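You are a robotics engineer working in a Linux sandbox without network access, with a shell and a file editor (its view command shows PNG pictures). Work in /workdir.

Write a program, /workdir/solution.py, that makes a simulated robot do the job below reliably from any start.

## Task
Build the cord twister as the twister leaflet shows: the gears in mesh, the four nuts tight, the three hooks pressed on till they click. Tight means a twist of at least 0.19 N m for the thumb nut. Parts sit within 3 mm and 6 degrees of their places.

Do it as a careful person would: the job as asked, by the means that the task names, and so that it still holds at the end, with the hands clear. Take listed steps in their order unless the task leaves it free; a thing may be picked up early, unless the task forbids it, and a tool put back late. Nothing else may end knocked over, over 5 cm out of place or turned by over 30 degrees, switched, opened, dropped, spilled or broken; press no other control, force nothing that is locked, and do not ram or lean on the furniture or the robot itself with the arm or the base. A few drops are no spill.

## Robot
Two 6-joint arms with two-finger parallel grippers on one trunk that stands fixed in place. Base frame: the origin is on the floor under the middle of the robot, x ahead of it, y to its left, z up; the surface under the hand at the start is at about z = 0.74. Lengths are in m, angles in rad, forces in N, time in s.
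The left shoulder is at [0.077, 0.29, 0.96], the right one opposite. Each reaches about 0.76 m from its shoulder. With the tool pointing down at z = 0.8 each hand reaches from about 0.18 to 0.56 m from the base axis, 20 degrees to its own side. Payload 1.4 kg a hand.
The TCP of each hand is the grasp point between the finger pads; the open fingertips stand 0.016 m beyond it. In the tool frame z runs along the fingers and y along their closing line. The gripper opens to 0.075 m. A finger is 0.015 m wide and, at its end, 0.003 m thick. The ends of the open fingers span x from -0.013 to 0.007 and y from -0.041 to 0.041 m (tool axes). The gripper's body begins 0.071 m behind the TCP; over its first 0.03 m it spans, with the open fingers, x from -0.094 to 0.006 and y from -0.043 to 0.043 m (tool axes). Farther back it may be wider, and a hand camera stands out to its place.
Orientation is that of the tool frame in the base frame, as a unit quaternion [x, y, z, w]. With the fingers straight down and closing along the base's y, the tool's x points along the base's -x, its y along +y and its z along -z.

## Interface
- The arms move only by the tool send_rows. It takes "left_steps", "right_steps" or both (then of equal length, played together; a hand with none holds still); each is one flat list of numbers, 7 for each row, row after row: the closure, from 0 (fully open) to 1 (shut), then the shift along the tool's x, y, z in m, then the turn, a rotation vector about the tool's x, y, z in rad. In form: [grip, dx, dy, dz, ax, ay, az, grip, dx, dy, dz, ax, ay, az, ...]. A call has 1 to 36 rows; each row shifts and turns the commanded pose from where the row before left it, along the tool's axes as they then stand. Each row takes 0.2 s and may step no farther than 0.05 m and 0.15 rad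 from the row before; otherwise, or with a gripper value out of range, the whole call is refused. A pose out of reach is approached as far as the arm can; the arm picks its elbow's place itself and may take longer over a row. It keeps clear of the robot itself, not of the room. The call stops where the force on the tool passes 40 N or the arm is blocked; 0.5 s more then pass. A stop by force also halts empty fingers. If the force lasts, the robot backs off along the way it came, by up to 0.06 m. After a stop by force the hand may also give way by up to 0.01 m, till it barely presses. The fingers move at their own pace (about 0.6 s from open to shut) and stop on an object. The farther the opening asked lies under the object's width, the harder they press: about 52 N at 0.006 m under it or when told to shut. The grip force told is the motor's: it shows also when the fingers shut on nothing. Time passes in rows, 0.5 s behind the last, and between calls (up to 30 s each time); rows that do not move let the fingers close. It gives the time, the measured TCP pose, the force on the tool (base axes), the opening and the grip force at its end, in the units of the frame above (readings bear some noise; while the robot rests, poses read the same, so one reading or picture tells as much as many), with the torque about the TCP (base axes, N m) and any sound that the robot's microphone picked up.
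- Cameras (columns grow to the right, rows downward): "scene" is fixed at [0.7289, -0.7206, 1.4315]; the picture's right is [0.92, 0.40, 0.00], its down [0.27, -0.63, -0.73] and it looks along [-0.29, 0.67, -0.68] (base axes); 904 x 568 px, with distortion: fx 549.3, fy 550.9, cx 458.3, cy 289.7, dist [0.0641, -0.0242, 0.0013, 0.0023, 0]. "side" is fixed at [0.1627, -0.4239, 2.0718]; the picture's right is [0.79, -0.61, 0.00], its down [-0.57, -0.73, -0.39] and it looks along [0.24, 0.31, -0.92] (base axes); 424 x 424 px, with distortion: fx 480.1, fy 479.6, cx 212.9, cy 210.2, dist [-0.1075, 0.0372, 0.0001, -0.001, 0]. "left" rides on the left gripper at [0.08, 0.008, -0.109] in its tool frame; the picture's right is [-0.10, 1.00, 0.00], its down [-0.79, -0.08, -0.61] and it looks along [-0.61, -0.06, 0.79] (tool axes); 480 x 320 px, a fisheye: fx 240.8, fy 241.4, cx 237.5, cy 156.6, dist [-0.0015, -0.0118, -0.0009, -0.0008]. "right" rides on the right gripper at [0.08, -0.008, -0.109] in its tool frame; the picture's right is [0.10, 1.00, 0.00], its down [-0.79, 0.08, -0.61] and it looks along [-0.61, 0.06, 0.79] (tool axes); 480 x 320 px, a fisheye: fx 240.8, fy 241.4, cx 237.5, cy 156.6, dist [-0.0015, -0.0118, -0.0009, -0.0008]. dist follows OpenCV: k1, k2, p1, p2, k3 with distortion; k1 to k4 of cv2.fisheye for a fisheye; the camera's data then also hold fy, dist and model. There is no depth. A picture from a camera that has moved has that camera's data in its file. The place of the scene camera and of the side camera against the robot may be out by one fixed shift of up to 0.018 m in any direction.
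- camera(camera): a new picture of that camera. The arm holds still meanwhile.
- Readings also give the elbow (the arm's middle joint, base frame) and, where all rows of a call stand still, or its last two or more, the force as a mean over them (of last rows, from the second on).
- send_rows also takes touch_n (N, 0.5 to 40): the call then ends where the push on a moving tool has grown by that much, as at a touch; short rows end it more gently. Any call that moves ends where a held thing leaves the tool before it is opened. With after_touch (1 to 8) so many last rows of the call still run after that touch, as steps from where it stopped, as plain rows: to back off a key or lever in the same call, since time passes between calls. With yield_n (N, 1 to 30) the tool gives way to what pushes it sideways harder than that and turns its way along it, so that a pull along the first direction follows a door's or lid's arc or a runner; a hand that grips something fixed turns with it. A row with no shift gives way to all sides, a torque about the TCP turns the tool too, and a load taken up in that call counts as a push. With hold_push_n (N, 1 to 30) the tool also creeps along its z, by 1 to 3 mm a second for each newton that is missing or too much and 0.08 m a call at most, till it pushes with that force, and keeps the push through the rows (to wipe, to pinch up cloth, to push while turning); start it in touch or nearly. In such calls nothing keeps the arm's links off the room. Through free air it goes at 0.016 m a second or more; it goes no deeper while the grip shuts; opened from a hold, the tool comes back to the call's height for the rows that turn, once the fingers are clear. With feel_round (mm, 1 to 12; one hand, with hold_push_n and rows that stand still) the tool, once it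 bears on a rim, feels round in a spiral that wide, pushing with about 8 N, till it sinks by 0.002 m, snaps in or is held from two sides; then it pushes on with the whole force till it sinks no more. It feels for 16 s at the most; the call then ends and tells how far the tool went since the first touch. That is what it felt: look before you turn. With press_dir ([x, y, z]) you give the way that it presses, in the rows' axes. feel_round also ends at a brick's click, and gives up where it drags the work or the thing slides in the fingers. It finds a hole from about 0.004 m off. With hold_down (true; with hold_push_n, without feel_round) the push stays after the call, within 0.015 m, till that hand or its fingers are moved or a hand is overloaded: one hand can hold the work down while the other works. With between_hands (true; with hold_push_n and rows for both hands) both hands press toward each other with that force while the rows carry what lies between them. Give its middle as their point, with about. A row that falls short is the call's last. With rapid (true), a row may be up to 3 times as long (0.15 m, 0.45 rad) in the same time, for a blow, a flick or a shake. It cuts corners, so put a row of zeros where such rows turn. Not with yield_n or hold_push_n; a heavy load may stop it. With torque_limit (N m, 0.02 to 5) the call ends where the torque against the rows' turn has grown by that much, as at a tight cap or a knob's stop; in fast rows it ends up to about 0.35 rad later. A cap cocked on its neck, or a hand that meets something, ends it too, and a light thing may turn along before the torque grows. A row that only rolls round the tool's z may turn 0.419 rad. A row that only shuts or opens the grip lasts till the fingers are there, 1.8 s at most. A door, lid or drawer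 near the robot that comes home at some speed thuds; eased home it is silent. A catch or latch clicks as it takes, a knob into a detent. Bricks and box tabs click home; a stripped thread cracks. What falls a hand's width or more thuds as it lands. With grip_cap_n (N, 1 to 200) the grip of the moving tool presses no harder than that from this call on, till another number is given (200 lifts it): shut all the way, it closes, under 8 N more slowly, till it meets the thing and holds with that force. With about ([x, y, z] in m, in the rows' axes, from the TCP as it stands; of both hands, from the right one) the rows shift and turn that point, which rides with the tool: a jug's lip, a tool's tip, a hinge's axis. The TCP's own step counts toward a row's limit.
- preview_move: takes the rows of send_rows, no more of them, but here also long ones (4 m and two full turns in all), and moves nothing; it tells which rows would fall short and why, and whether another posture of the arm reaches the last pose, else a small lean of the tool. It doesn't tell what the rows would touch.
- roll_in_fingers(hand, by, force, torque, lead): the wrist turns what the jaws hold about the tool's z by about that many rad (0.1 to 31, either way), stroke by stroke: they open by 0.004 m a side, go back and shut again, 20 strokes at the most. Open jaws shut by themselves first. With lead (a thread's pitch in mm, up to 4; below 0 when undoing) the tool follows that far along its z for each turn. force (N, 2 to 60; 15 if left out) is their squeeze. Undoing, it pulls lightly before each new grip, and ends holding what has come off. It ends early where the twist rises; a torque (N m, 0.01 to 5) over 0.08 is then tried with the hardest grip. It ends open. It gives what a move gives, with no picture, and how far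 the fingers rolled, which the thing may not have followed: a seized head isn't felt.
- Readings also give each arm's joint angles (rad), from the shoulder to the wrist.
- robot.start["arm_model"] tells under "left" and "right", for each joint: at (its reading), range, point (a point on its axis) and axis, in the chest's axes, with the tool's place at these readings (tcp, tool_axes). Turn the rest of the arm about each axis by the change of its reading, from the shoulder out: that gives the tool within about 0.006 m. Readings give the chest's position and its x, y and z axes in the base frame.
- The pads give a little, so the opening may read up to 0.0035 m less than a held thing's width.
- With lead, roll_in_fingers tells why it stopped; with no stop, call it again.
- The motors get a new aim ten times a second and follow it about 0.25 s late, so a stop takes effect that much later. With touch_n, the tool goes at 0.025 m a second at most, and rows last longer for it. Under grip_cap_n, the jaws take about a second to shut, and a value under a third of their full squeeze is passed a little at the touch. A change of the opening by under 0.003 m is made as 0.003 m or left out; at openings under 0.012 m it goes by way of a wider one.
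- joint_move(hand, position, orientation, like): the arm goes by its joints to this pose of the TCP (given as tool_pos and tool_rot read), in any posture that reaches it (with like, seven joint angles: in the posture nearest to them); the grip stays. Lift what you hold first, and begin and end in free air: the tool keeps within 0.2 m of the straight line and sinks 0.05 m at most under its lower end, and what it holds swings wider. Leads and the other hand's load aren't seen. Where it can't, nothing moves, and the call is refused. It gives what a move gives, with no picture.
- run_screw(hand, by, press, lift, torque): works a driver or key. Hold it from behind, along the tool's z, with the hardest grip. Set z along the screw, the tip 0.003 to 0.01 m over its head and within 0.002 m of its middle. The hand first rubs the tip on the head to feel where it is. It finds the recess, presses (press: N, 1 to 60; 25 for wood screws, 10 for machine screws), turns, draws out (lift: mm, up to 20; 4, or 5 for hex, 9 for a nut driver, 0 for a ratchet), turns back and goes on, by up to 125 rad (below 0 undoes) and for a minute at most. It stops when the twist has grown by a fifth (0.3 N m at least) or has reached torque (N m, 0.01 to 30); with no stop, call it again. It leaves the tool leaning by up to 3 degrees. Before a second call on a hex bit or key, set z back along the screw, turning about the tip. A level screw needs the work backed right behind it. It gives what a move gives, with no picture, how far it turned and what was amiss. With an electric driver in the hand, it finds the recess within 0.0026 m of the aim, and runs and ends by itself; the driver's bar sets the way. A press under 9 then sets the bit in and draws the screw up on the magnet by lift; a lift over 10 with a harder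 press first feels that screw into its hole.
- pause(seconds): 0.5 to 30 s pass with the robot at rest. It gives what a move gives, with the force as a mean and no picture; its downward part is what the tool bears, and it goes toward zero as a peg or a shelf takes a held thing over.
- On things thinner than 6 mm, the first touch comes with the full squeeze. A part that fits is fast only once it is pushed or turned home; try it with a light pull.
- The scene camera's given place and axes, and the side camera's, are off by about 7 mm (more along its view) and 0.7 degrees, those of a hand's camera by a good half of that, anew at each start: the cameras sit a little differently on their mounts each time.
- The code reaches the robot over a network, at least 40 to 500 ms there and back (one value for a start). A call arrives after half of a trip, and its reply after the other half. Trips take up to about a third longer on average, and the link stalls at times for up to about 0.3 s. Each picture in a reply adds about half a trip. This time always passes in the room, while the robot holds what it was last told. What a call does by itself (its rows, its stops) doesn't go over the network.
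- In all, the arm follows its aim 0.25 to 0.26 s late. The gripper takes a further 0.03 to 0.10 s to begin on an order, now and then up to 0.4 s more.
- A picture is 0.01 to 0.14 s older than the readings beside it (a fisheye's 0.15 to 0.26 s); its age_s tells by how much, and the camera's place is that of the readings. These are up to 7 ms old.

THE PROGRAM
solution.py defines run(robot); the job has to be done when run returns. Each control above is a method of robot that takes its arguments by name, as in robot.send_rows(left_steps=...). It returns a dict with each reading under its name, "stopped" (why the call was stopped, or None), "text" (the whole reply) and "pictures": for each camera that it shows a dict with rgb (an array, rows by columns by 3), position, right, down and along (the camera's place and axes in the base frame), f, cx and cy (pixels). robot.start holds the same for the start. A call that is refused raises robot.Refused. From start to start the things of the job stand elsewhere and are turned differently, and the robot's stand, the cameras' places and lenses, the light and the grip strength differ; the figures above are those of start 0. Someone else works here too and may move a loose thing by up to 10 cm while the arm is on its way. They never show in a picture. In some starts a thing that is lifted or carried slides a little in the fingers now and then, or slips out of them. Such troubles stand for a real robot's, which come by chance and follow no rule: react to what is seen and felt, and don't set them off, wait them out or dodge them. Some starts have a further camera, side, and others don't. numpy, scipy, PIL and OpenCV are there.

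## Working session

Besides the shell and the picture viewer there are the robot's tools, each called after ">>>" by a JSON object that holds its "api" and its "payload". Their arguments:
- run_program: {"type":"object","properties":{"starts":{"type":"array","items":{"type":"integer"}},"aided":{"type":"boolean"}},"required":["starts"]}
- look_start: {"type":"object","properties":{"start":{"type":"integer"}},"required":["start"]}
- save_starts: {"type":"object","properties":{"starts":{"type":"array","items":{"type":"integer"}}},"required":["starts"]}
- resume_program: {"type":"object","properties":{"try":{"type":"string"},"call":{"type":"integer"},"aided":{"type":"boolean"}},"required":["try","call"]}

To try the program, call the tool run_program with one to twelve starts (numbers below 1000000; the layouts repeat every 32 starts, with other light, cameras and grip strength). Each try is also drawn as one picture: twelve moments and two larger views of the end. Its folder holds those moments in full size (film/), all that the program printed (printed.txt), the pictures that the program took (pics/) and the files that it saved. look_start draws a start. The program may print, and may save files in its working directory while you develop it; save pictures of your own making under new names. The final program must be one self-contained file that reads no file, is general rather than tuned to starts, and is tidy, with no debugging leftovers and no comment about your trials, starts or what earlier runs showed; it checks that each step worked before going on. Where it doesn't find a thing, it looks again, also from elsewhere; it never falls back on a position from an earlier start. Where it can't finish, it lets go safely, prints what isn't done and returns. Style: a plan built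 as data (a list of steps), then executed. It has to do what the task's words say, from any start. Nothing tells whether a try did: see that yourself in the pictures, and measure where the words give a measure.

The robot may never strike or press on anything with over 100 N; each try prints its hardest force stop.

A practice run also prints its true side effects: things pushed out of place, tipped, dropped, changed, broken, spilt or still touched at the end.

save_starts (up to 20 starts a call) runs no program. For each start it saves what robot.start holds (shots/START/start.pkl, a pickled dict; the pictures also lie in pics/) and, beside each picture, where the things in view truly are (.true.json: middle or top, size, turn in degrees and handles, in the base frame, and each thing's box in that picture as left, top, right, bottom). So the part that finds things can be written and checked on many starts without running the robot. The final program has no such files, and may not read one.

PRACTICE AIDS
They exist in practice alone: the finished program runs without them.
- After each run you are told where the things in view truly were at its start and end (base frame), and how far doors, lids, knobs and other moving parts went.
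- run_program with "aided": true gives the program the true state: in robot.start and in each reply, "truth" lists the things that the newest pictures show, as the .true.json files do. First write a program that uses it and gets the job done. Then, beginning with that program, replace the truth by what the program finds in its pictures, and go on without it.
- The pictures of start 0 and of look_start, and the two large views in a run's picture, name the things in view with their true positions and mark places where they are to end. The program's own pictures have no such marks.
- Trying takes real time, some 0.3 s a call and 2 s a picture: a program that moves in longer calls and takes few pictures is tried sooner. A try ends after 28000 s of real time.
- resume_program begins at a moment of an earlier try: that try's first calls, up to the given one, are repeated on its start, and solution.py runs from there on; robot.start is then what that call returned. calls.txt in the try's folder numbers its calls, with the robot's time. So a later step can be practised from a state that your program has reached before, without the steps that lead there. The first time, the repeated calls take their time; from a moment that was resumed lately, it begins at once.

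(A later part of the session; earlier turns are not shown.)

View /workdir/runs/042_start105/film.png

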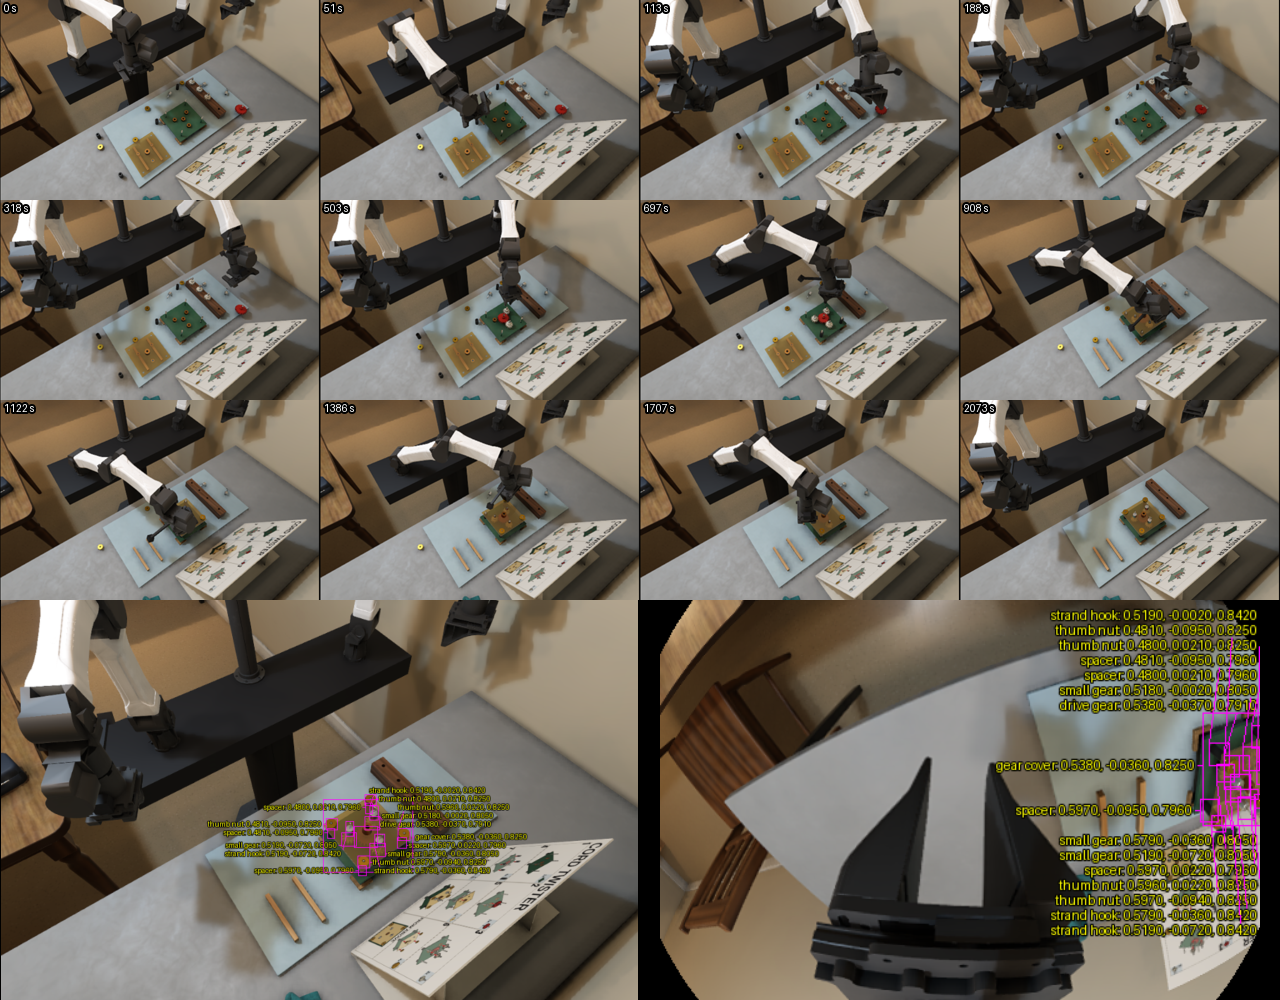

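>>> {"api": "run_program", "payload": {"starts": [111,112,113,114,115,116,117,118,119,120,121]}}

```text
start 111: the program ran to its end; ended at 2352 s after 1146 calls; force stops 0; side effects: none; picture: runs/043_start111/film.png
truly, at the start (base frame, m): drive gear middle [0.499, 0.369, 0.783], turned 21.0 degrees; small gear middle [0.565, 0.29, 0.8], turned -90.0 degrees; small gear middle [0.505, 0.29, 0.8], turned -90.0 degrees; small gear middle [0.445, 0.29, 0.8], turned -90.0 degrees; spacer middle [0.411, 0.215, 0.766], turned -27.0 degrees; spacer middle [0.458, 0.028, 0.766], turned -74.0 degrees; spacer middle [0.457, -0.09, 0.766], turned -43.0 degrees; spacer middle [0.403, -0.143, 0.766], turned 8.0 degrees; gear cover middle [0.622, -0.107, 0.775], turned -90.0 degrees; thumb nut middle [0.388, -0.058, 0.755], turned 162.0 degrees; thumb nut middle [0.607, 0.0, 0.755], turned -10.0 degrees; thumb nut middle [0.505, -0.282, 0.747], turned 164.0 degrees; thumb nut middle [0.376, -0.234, 0.747], turned 171.0 degrees; strand hook middle [0.55, 0.462, 0.748], turned 102.0 degrees; strand hook middle [0.71, 0.294, 0.756], turned -102.0 degrees; strand hook middle [0.724, 0.17, 0.75], turned 135.0 degrees
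truly, at the end (base frame, m): drive gear middle [0.591, 0.114, 0.791], turned 12.0 degrees; small gear middle [0.631, 0.114, 0.805], turned -96.0 degrees; small gear middle [0.571, 0.149, 0.805], turned -102.0 degrees; small gear middle [0.57, 0.079, 0.805], turned -116.0 degrees; spacer middle [0.532, 0.172, 0.796], turned -37.0 degrees; spacer middle [0.649, 0.171, 0.796], turned -54.0 degrees; spacer middle [0.649, 0.056, 0.796], turned -24.0 degrees; spacer middle [0.533, 0.056, 0.796], turned 25.0 degrees; gear cover middle [0.591, 0.113, 0.825], turned -90.0 degrees; thumb nut middle [0.648, 0.056, 0.825], turned 155.0 degrees; thumb nut middle [0.649, 0.172, 0.825], turned -67.0 degrees; thumb nut middle [0.532, 0.056, 0.825], turned 168.0 degrees; thumb nut middle [0.533, 0.172, 0.825], turned -170.0 degrees; strand hook middle [0.571, 0.149, 0.842], turned 48.0 degrees; strand hook middle [0.632, 0.114, 0.842], turned 33.0 degrees; strand hook middle [0.571, 0.079, 0.842], turned 69.0 degrees
The cord twister is built.

start 112: the program ran to its end; ended at 1799 s after 946 calls; force stops 0; side effects: none; picture: runs/043_start112/film.png
truly, at the start (base frame, m): drive gear middle [0.542, 0.418, 0.783], turned 140.0 degrees; small gear middle [0.465, 0.34, 0.8], turned -90.0 degrees; small gear middle [0.405, 0.34, 0.8], turned -90.0 degrees; small gear middle [0.345, 0.34, 0.8], turned -90.0 degrees; spacer middle [0.399, 0.291, 0.766], turned -178.0 degrees; spacer middle [0.275, 0.059, 0.758], turned -73.0 degrees; spacer middle [0.295, -0.079, 0.766], turned -68.0 degrees; spacer middle [0.428, -0.13, 0.766], turned 104.0 degrees; gear cover middle [0.522, -0.057, 0.775], turned -90.0 degrees; thumb nut middle [0.448, 0.05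, 0.755], turned -66.0 degrees; thumb nut middle [0.291, -0.002, 0.755], turned -173.0 degrees; thumb nut middle [0.609, -0.048, 0.755], turned 114.0 degrees; thumb nut middle [0.352, -0.168, 0.748], turned -150.0 degrees; strand hook middle [0.447, 0.511, 0.748], turned 99.0 degrees; strand hook middle [0.393, 0.411, 0.756], turned 21.0 degrees; strand hook middle [0.539, 0.552, 0.749], turned -102.0 degrees
truly, at the end (base frame, m): drive gear middle [0.49, 0.166, 0.791], turned 125.0 degrees; small gear middle [0.53, 0.165, 0.805], turned -45.0 degrees; small gear middle [0.47, 0.201, 0.805], turned -115.0 degrees; small gear middle [0.47, 0.131, 0.805], turned -125.0 degrees; spacer middle [0.549, 0.223, 0.796], turned 173.0 degrees; spacer middle [0.433, 0.224, 0.796], turned -35.0 degrees; spacer middle [0.431, 0.109, 0.796], turned -39.0 degrees; spacer middle [0.547, 0.107, 0.796], turned 113.0 degrees; gear cover middle [0.49, 0.166, 0.825], turned -90.0 degrees; thumb nut middle [0.549, 0.223, 0.825], turned -167.0 degrees; thumb nut middle [0.433, 0.224, 0.825], turned -169.0 degrees; thumb nut middle [0.547, 0.107, 0.825], turned 116.0 degrees; thumb nut middle [0.431, 0.108, 0.825], turned -131.0 degrees; strand hook middle [0.47, 0.201, 0.842], turned 64.0 degrees; strand hook middle [0.53, 0.165, 0.842], turned -75.0 degrees; strand hook middle [0.47, 0.131, 0.842], turned -72.0 degrees
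The cord twister is built.

start 113: the program ran to its end; ended at 1967 s after 1071 calls; force stops 0; side effects: none; picture: runs/043_start113/film.png
truly, at the start (base frame, m): drive gear middle [0.639, 0.321, 0.783], turned -108.0 degrees; small gear middle [0.515, 0.19, 0.8], turned -90.0 degrees; small gear middle [0.455, 0.19, 0.8], turned -90.0 degrees; small gear middle [0.395, 0.19, 0.8], turned -90.0 degrees; spacer middle [0.647, -0.081, 0.766], turned -99.0 degrees; spacer middle [0.448, 0.148, 0.766], turned -32.0 degrees; spacer middle [0.357, -0.381, 0.758], turned -134.0 degrees; spacer middle [0.38, -0.289, 0.766], turned -30.0 degrees; gear cover middle [0.572, -0.207, 0.775], turned -90.0 degrees; thumb nut middle [0.369, 0.075, 0.755], turned 175.0 degrees; thumb nut middle [0.366, 0.135, 0.755], turned 144.0 degrees; thumb nut middle [0.426, -0.358, 0.747], turned -130.0 degrees; thumb nut middle [0.516, -0.294, 0.755], turned 19.0 degrees; strand hook middle [0.496, 0.141, 0.756], turned -39.0 degrees; strand hook middle [0.337, 0.266, 0.75], turned 85.0 degrees; strand hook middle [0.704, 0.222, 0.749], turned 6.0 degrees
truly, at the end (base frame, m): drive gear middle [0.54, 0.014, 0.791], turned -107.0 degrees; small gear middle [0.58, 0.014, 0.805], turned -104.0 degrees; small gear middle [0.52, 0.05, 0.805], turned -89.0 degrees; small gear middle [0.519, -0.02, 0.805], turned -101.0 degrees; spacer middle [0.598, 0.071, 0.796], turned -99.0 degrees; spacer middle [0.597, -0.044, 0.796], turned -82.0 degrees; spacer middle [0.48, -0.043, 0.796], turned -94.0 degrees; spacer middle [0.482, 0.074, 0.796], turned 9.0 degrees; gear cover middle [0.539, 0.015, 0.825], turned -90.0 degrees; thumb nut middle [0.598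, 0.072, 0.825], turned 158.0 degrees; thumb nut middle [0.482, 0.073, 0.825], turned 107.0 degrees; thumb nut middle [0.481, -0.043, 0.825], turned -119.0 degrees; thumb nut middle [0.597, -0.044, 0.825], turned 0.0 degrees; strand hook middle [0.58, 0.015, 0.842], turned 54.0 degrees; strand hook middle [0.519, 0.05, 0.842], turned 127.0 degrees; strand hook middle [0.519, -0.021, 0.842], turned -32.0 degrees
The cord twister is built.

start 114: the program ran to its end; ended at 1964 s after 1076 calls; force stops 0; side effects: none; picture: runs/043_start114/film.png
truly, at the start (base frame, m): drive gear middle [0.575, 0.241, 0.771], turned -49.0 degrees; small gear middle [0.465, 0.19, 0.8], turned -90.0 degrees; small gear middle [0.405, 0.19, 0.8], turned -90.0 degrees; small gear middle [0.345, 0.19, 0.8], turned -90.0 degrees; spacer middle [0.386, 0.14, 0.766], turned -140.0 degrees; spacer middle [0.272, -0.126, 0.758], turned 71.0 degrees; spacer middle [0.353, -0.233, 0.766], turned -176.0 degrees; spacer middle [0.34, -0.324, 0.758], turned 87.0 degrees; gear cover middle [0.522, -0.207, 0.775], turned -90.0 degrees; thumb nut middle [0.375, -0.09, 0.755], turned -64.0 degrees; thumb nut middle [0.613, -0.05, 0.755], turned 132.0 degrees; thumb nut middle [0.304, -0.228, 0.755], turned -94.0 degrees; thumb nut middle [0.462, -0.317, 0.751], turned -36.0 degrees; strand hook middle [0.324, 0.024, 0.756], turned -104.0 degrees; strand hook middle [0.566, 0.151, 0.756], turned -40.0 degrees; strand hook middle [0.332, 0.132, 0.756], turned 172.0 degrees
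truly, at the end (base frame, m): drive gear middle [0.491, 0.014, 0.791], turned -145.0 degrees; small gear middle [0.531, 0.014, 0.805], turned -103.0 degrees; small gear middle [0.47, 0.049, 0.805], turned 5.0 degrees; small gear middle [0.47, -0.021, 0.805], turned -93.0 degrees; spacer middle [0.549, 0.072, 0.796], turned -140.0 degrees; spacer middle [0.433, 0.072, 0.796], turned 100.0 degrees; spacer middle [0.549, -0.044, 0.796], turned -145.0 degrees; spacer middle [0.432, -0.043, 0.796], turned 127.0 degrees; gear cover middle [0.491, 0.014, 0.825], turned -90.0 degrees; thumb nut middle [0.548, -0.044, 0.825], turned -116.0 degrees; thumb nut middle [0.548, 0.072, 0.825], turned 61.0 degrees; thumb nut middle [0.432, 0.072, 0.825], turned -116.0 degrees; thumb nut middle [0.432, -0.044, 0.825], turned 29.0 degrees; strand hook middle [0.471, -0.021, 0.842], turned -56.0 degrees; strand hook middle [0.471, 0.049, 0.842], turned 38.0 degrees; strand hook middle [0.531, 0.014, 0.842], turned -93.0 degrees
press hook 1 on: the right hand was stopped: stopped in row 5 (right hand): the held thing left the tool; the commanded pose is now the measured one
press hook 3 on: the hook is not where it was
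The cord twister is built.

start 115: the program ran to its end; ended at 2144 s after 1157 calls; force stops 0; side effects: none; picture: runs/043_start115/film.png
truly, at the start (base frame, m): drive gear middle [0.72, 0.399, 0.775], turned -68.0 degrees; small gear middle [0.565, 0.29, 0.8], turned -90.0 degrees; small gear middle [0.505, 0.29, 0.8], turned -90.0 degrees; small gear middle [0.445, 0.29, 0.8], turned -90.0 degrees; spacer middle [0.361, -0.019, 0.748], turned -86.0 degrees; spacer middle [0.374, -0.055, 0.758], turned -111.0 degrees; spacer middle [0.51, -0.141, 0.766], turned 76.0 degrees; spacer middle [0.461, -0.194, 0.766], turned -78.0 degrees; gear cover middle [0.622, -0.107, 0.775], turned -90.0 degrees; thumb nut middle [0.422, 0.075, 0.755], turned -2.0 degrees; thumb nut middle [0.478, -0.009, 0.755], turned -173.0 degrees; thumb nut middle [0.501, -0.098, 0.755], turned -96.0 degrees; thumb nut middle [0.453, -0.241, 0.747], turned 152.0 degrees; strand hook middle [0.379, 0.212, 0.756], turned 84.0 degrees; strand hook middle [0.711, 0.141, 0.756], turned -115.0 degrees; strand hook middle [0.367, 0.429, 0.761], turned -8.0 degrees
truly, at the end (base frame, m): drive gear middle [0.59, 0.114, 0.791], turned -149.0 degrees; small gear middle [0.63, 0.114, 0.805], turned -100.0 degrees; small gear middle [0.57, 0.149, 0.805], turned -101.0 degrees; small gear middle [0.57, 0.079, 0.805], turned -120.0 degrees; spacer middle [0.532, 0.172, 0.796], turned -103.0 degrees; spacer middle [0.649, 0.056, 0.796], turned -81.0 degrees; spacer middle [0.649, 0.172, 0.796], turned 107.0 degrees; spacer middle [0.532, 0.057, 0.796], turned -58.0 degrees; gear cover middle [0.59, 0.114, 0.825], turned -90.0 degrees; thumb nut middle [0.648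, 0.172, 0.825], turned -18.0 degrees; thumb nut middle [0.648, 0.056, 0.825], turned 163.0 degrees; thumb nut middle [0.532, 0.172, 0.825], turned 177.0 degrees; thumb nut middle [0.532, 0.056, 0.825], turned 138.0 degrees; strand hook middle [0.57, 0.149, 0.842], turned 47.0 degrees; strand hook middle [0.57, 0.079, 0.842], turned -150.0 degrees; strand hook middle [0.631, 0.114, 0.842], turned -29.0 degrees
set nut 3 on: the left hand did not get to its place: stopped in row 4 (left hand): the held thing left the tool; the commanded pose is now the measured one
set nut 3 on: the thumb nut is not where it was
The cord twister is built.

start 116: the program ran to its end; ended at 2081 s after 1052 calls; force stops 0; side effects: none; picture: runs/043_start116/film.png
truly, at the start (base frame, m): drive gear middle [0.389, 0.175, 0.783], turned -74.0 degrees; small gear middle [0.515, 0.24, 0.8], turned -90.0 degrees; small gear middle [0.455, 0.24, 0.8], turned -90.0 degrees; small gear middle [0.395, 0.24, 0.8], turned -90.0 degrees; spacer middle [0.364, -0.034, 0.766], turned 28.0 degrees; spacer middle [0.407, -0.006, 0.766], turned -171.0 degrees; spacer middle [0.585, -0.322, 0.758], turned -124.0 degrees; spacer middle [0.333, -0.271, 0.758], turned -98.0 degrees; gear cover middle [0.572, -0.157, 0.775], turned -90.0 degrees; thumb nut middle [0.567, -0.056, 0.755], turned 168.0 degrees; thumb nut middle [0.361, -0.119, 0.755], turned -152.0 degrees; thumb nut middle [0.479, -0.228, 0.755], turned 174.0 degrees; thumb nut middle [0.434, -0.299, 0.747], turned 82.0 degrees; strand hook middle [0.319, 0.097, 0.75], turned -119.0 degrees; strand hook middle [0.461, 0.403, 0.749], turned -135.0 degrees; strand hook middle [0.528, 0.292, 0.756], turned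 -139.0 degrees
truly, at the end (base frame, m): drive gear middle [0.539, 0.064, 0.791], turned -59.0 degrees; small gear middle [0.58, 0.064, 0.805], turned -97.0 degrees; small gear middle [0.519, 0.099, 0.805], turned -14.0 degrees; small gear middle [0.52, 0.029, 0.805], turned -115.0 degrees; spacer middle [0.598, 0.007, 0.796], turned 41.0 degrees; spacer middle [0.597, 0.123, 0.796], turned -149.0 degrees; spacer middle [0.481, 0.005, 0.796], turned -82.0 degrees; spacer middle [0.48, 0.122, 0.796], turned -97.0 degrees; gear cover middle [0.54, 0.063, 0.825], turned -89.0 degrees; thumb nut middle [0.597, 0.123, 0.825], turned 108.0 degrees; thumb nut middle [0.481, 0.122, 0.825], turned -175.0 degrees; thumb nut middle [0.598, 0.007, 0.825], turned 153.0 degrees; thumb nut middle [0.482, 0.006, 0.825], turned 94.0 degrees; strand hook middle [0.519, 0.099, 0.842], turned 55.0 degrees; strand hook middle [0.519, 0.028, 0.842], turned -97.0 degrees; strand hook middle [0.58, 0.065, 0.842], turned 57.0 degrees
set nut 4 on: the thumb nut is not where it was
press hook 1 on: the hook is not where it was
press hook 2 on: the hook is not where it was
The cord twister is built.

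start 117: the program ran to its end; ended at 2534 s after 1322 calls; force stops 0; side effects: none; picture: runs/043_start117/film.png
truly, at the start (base frame, m): drive gear middle [0.412, 0.215, 0.783], turned 71.0 degrees; small gear middle [0.565, 0.29, 0.8], turned -90.0 degrees; small gear middle [0.505, 0.29, 0.8], turned -90.0 degrees; small gear middle [0.445, 0.29, 0.8], turned -90.0 degrees; spacer middle [0.367, 0.154, 0.748], turned -90.0 degrees; spacer middle [0.423, 0.046, 0.766], turned -33.0 degrees; spacer middle [0.367, -0.103, 0.748], turned -92.0 degrees; spacer middle [0.407, -0.161, 0.766], turned 47.0 degrees; gear cover middle [0.622, -0.107, 0.775], turned -90.0 degrees; thumb nut middle [0.714, 0.12, 0.755], turned -24.0 degrees; thumb nut middle [0.373, 0.107, 0.752], turned 62.0 degrees; thumb nut middle [0.623, -0.282, 0.747], turned 83.0 degrees; thumb nut middle [0.571, -0.223, 0.747], turned -37.0 degrees; strand hook middle [0.703, 0.356, 0.756], turned -153.0 degrees; strand hook middle [0.583, 0.223, 0.756], turned 11.0 degrees; strand hook middle [0.38, 0.276, 0.756], turned 54.0 degrees
truly, at the end (base frame, m): drive gear middle [0.59, 0.113, 0.791], turned 83.0 degrees; small gear middle [0.63, 0.113, 0.805], turned -97.0 degrees; small gear middle [0.569, 0.149, 0.805], turned -104.0 degrees; small gear middle [0.569, 0.079, 0.805], turned -117.0 degrees; spacer middle [0.646, 0.055, 0.796], turned -118.0 degrees; spacer middle [0.647, 0.171, 0.796], turned -13.0 degrees; spacer middle [0.533, 0.172, 0.796], turned 79.0 degrees; spacer middle [0.531, 0.056, 0.796], turned 68.0 degrees; gear cover middle [0.589, 0.113, 0.825], turned -90.0 degrees; thumb nut middle [0.648, 0.171, 0.825], turned 130.0 degrees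; thumb nut middle [0.647, 0.055, 0.825], turned -122.0 degrees; thumb nut middle [0.531, 0.056, 0.825], turned 89.0 degrees; thumb nut middle [0.532, 0.172, 0.825], turned -101.0 degrees; strand hook middle [0.569, 0.079, 0.842], turned 44.0 degrees; strand hook middle [0.63, 0.113, 0.842], turned 31.0 degrees; strand hook middle [0.57, 0.149, 0.842], turned 31.0 degrees
press hook 1 on: the hook binds before it is down
The cord twister is built.

start 118: the program ran to its end; ended at 2061 s after 1103 calls; force stops 0; side effects: none; picture: runs/043_start118/film.png
truly, at the start (base frame, m): drive gear middle [0.314, 0.286, 0.783], turned 40.0 degrees; small gear middle [0.465, 0.19, 0.8], turned -90.0 degrees; small gear middle [0.405, 0.19, 0.8], turned -90.0 degrees; small gear middle [0.345, 0.19, 0.8], turned -90.0 degrees; spacer middle [0.521, -0.103, 0.766], turned -166.0 degrees; spacer middle [0.581, -0.101, 0.766], turned 158.0 degrees; spacer middle [0.566, -0.381, 0.758], turned -47.0 degrees; spacer middle [0.427, -0.288, 0.766], turned -177.0 degrees; gear cover middle [0.522, -0.207, 0.775], turned -90.0 degrees; thumb nut middle [0.408, -0.115, 0.755], turned 23.0 degrees; thumb nut middle [0.322, -0.083, 0.755], turned -56.0 degrees; thumb nut middle [0.297, -0.338, 0.747], turned -134.0 degrees; thumb nut middle [0.38, -0.214, 0.755], turned -3.0 degrees; strand hook middle [0.576, 0.25, 0.756], turned 62.0 degrees; strand hook middle [0.402, 0.284, 0.756], turned 57.0 degrees; strand hook middle [0.519, 0.224, 0.756], turned 94.0 degrees
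truly, at the end (base frame, m): drive gear middle [0.489, 0.013, 0.791], turned 45.0 degrees; small gear middle [0.529, 0.013, 0.805], turned -122.0 degrees; small gear middle [0.47, 0.049, 0.805], turned -12.0 degrees; small gear middle [0.469, -0.021, 0.805], turned -113.0 degrees; spacer middle [0.546, -0.045, 0.796], turned -158.0 degrees; spacer middle [0.548, 0.071, 0.796], turned 177.0 degrees; spacer middle [0.43, -0.044, 0.796], turned -3.0 degrees; spacer middle [0.431, 0.073, 0.796], turned -127.0 degrees; gear cover middle [0.489, 0.013, 0.825], turned -91.0 degrees; thumb nut middle [0.548, 0.071, 0.825], turned 17.0 degrees; thumb nut middle [0.546, -0.045, 0.825], turned -102.0 degrees; thumb nut middle [0.43, -0.044, 0.825], turned 174.0 degrees; thumb nut middle [0.432, 0.072, 0.825], turned 2.0 degrees; strand hook middle [0.47, 0.049, 0.842], turned 63.0 degrees; strand hook middle [0.469, -0.021, 0.842], turned 71.0 degrees; strand hook middle [0.529, 0.013, 0.842], turned 78.0 degrees
The cord twister is built.

start 119: the program ran to its end; ended at 1887 s after 914 calls; force stops 0; side effects: none; picture: runs/043_start119/film.png
truly, at the start (base frame, m): drive gear middle [0.636, 0.264, 0.768], turned 114.0 degrees; small gear middle [0.465, 0.29, 0.8], turned -90.0 degrees; small gear middle [0.405, 0.29, 0.8], turned -90.0 degrees; small gear middle [0.345, 0.29, 0.8], turned -90.0 degrees; spacer middle [0.293, -0.055, 0.766], turned -153.0 degrees; spacer middle [0.623, 0.143, 0.758], turned -122.0 degrees; spacer middle [0.442, -0.273, 0.758], turned -48.0 degrees; spacer middle [0.383, -0.109, 0.766], turned 55.0 degrees; gear cover middle [0.522, -0.107, 0.775], turned -90.0 degrees; thumb nut middle [0.298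, -0.008, 0.755], turned -45.0 degrees; thumb nut middle [0.408, -0.038, 0.755], turned 150.0 degrees; thumb nut middle [0.522, -0.201, 0.755], turned 105.0 degrees; thumb nut middle [0.568, -0.195, 0.755], turned -174.0 degrees; strand hook middle [0.509, 0.336, 0.756], turned -4.0 degrees; strand hook middle [0.291, 0.324, 0.756], turned 47.0 degrees; strand hook middle [0.537, 0.427, 0.756], turned 38.0 degrees
truly, at the end (base frame, m): drive gear middle [0.489, 0.114, 0.791], turned 67.0 degrees; small gear middle [0.529, 0.114, 0.805], turned 142.0 degrees; small gear middle [0.469, 0.149, 0.805], turned -105.0 degrees; small gear middle [0.468, 0.079, 0.805], turned -58.0 degrees; spacer middle [0.432, 0.173, 0.796], turned -113.0 degrees; spacer middle [0.548, 0.171, 0.796], turned -121.0 degrees; spacer middle [0.431, 0.057, 0.796], turned -8.0 degrees; spacer middle [0.546, 0.055, 0.796], turned 78.0 degrees; gear cover middle [0.489, 0.114, 0.825], turned -91.0 degrees; thumb nut middle [0.432, 0.173, 0.825], turned -47.0 degrees; thumb nut middle [0.548, 0.171, 0.825], turned 132.0 degrees; thumb nut middle [0.43, 0.057, 0.825], turned 113.0 degrees; thumb nut middle [0.546, 0.055, 0.825], turned -177.0 degrees; strand hook middle [0.529, 0.113, 0.842], turned -68.0 degrees; strand hook middle [0.469, 0.079, 0.842], turned 20.0 degrees; strand hook middle [0.469, 0.149, 0.842], turned -68.0 degrees
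The cord twister is built.

start 120: the program ran to its end; ended at 2918 s after 1426 calls; force stops 0; side effects: none; picture: runs/043_start120/film.png
truly, at the start (base frame, m): drive gear middle [0.453, 0.345, 0.783], turned -42.0 degrees; small gear middle [0.565, 0.24, 0.8], turned -90.0 degrees; small gear middle [0.505, 0.24, 0.8], turned -90.0 degrees; small gear middle [0.445, 0.24, 0.8], turned -90.0 degrees; spacer middle [0.39, 0.094, 0.766], turned -139.0 degrees; spacer middle [0.386, -0.01, 0.766], turned -77.0 degrees; spacer middle [0.482, -0.144, 0.766], turned 31.0 degrees; spacer middle [0.491, -0.309, 0.758], turned 19.0 degrees; gear cover middle [0.622, -0.157, 0.775], turned -90.0 degrees; thumb nut middle [0.373, -0.077, 0.752], turned -85.0 degrees; thumb nut middle [0.432, -0.124, 0.755], turned -90.0 degrees; thumb nut middle [0.445, -0.299, 0.747], turned -11.0 degrees; thumb nut middle [0.613, -0.269, 0.75], turned -121.0 degrees; strand hook middle [0.712, 0.28, 0.756], turned -107.0 degrees; strand hook middle [0.717, 0.104, 0.75], turned -53.0 degrees; strand hook middle [0.384, 0.188, 0.75], turned 91.0 degrees
truly, at the end (base frame, m): drive gear middle [0.591, 0.064, 0.791], turned -50.0 degrees; small gear middle [0.632, 0.065, 0.805], turned -112.0 degrees; small gear middle [0.571, 0.1, 0.805], turned -94.0 degrees; small gear middle [0.571, 0.029, 0.805], turned -102.0 degrees; spacer middle [0.649, 0.123, 0.796], turned -120.0 degrees; spacer middle [0.533, 0.123, 0.796], turned -46.0 degrees; spacer middle [0.648, 0.007, 0.796], turned 50.0 degrees; spacer middle [0.532, 0.007, 0.796], turned 48.0 degrees; gear cover middle [0.592, 0.064, 0.825], turned -90.0 degrees; thumb nut middle [0.533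, 0.123, 0.825], turned -152.0 degrees; thumb nut middle [0.649, 0.123, 0.825], turned -100.0 degrees; thumb nut middle [0.533, 0.007, 0.825], turned -16.0 degrees; thumb nut middle [0.649, 0.007, 0.825], turned -37.0 degrees; strand hook middle [0.571, 0.1, 0.842], turned 25.0 degrees; strand hook middle [0.571, 0.03, 0.842], turned 41.0 degrees; strand hook middle [0.631, 0.065, 0.842], turned 140.0 degrees
set nut 3 on: the thumb nut does not go into its place
The cord twister is built.

start 121: the program ran to its end; ended at 2094 s after 1061 calls; force stops 0; side effects: none; picture: runs/043_start121/film.png
truly, at the start (base frame, m): drive gear middle [0.421, 0.32, 0.783], turned -151.0 degrees; small gear middle [0.515, 0.24, 0.8], turned -90.0 degrees; small gear middle [0.455, 0.24, 0.8], turned -90.0 degrees; small gear middle [0.395, 0.24, 0.8], turned -90.0 degrees; spacer middle [0.654, 0.106, 0.766], turned 71.0 degrees; spacer middle [0.336, -0.045, 0.766], turned 85.0 degrees; spacer middle [0.599, -0.289, 0.758], turned 135.0 degrees; spacer middle [0.455, -0.315, 0.758], turned -116.0 degrees; gear cover middle [0.572, -0.157, 0.775], turned -90.0 degrees; thumb nut middle [0.343, 0.01, 0.755], turned -107.0 degrees; thumb nut middle [0.327, -0.083, 0.748], turned -23.0 degrees; thumb nut middle [0.352, -0.202, 0.755], turned 125.0 degrees; thumb nut middle [0.446, -0.204, 0.755], turned -39.0 degrees; strand hook middle [0.571, 0.334, 0.756], turned 100.0 degrees; strand hook middle [0.733, 0.329, 0.749], turned -150.0 degrees; strand hook middle [0.315, 0.196, 0.749], turned -91.0 degrees
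truly, at the end (base frame, m): drive gear middle [0.54, 0.064, 0.791], turned -151.0 degrees; small gear middle [0.581, 0.064, 0.805], turned -123.0 degrees; small gear middle [0.52, 0.099, 0.805], turned -16.0 degrees; small gear middle [0.52, 0.029, 0.805], turned -112.0 degrees; spacer middle [0.598, 0.122, 0.796], turned 72.0 degrees; spacer middle [0.597, 0.006, 0.796], turned 104.0 degrees; spacer middle [0.483, 0.123, 0.796], turned 175.0 degrees; spacer middle [0.481, 0.006, 0.796], turned -76.0 degrees; gear cover middle [0.54, 0.063, 0.825], turned -91.0 degrees; thumb nut middle [0.599, 0.122, 0.825], turned -129.0 degrees; thumb nut middle [0.483, 0.122, 0.825], turned -83.0 degrees; thumb nut middle [0.482, 0.006, 0.825], turned 118.0 degrees; thumb nut middle [0.598, 0.006, 0.825], turned -52.0 degrees; strand hook middle [0.581, 0.064, 0.842], turned 63.0 degrees; strand hook middle [0.52, 0.029, 0.842], turned 9.0 degrees; strand hook middle [0.52, 0.1, 0.842], turned 78.0 degrees
The cord twister is built.
```

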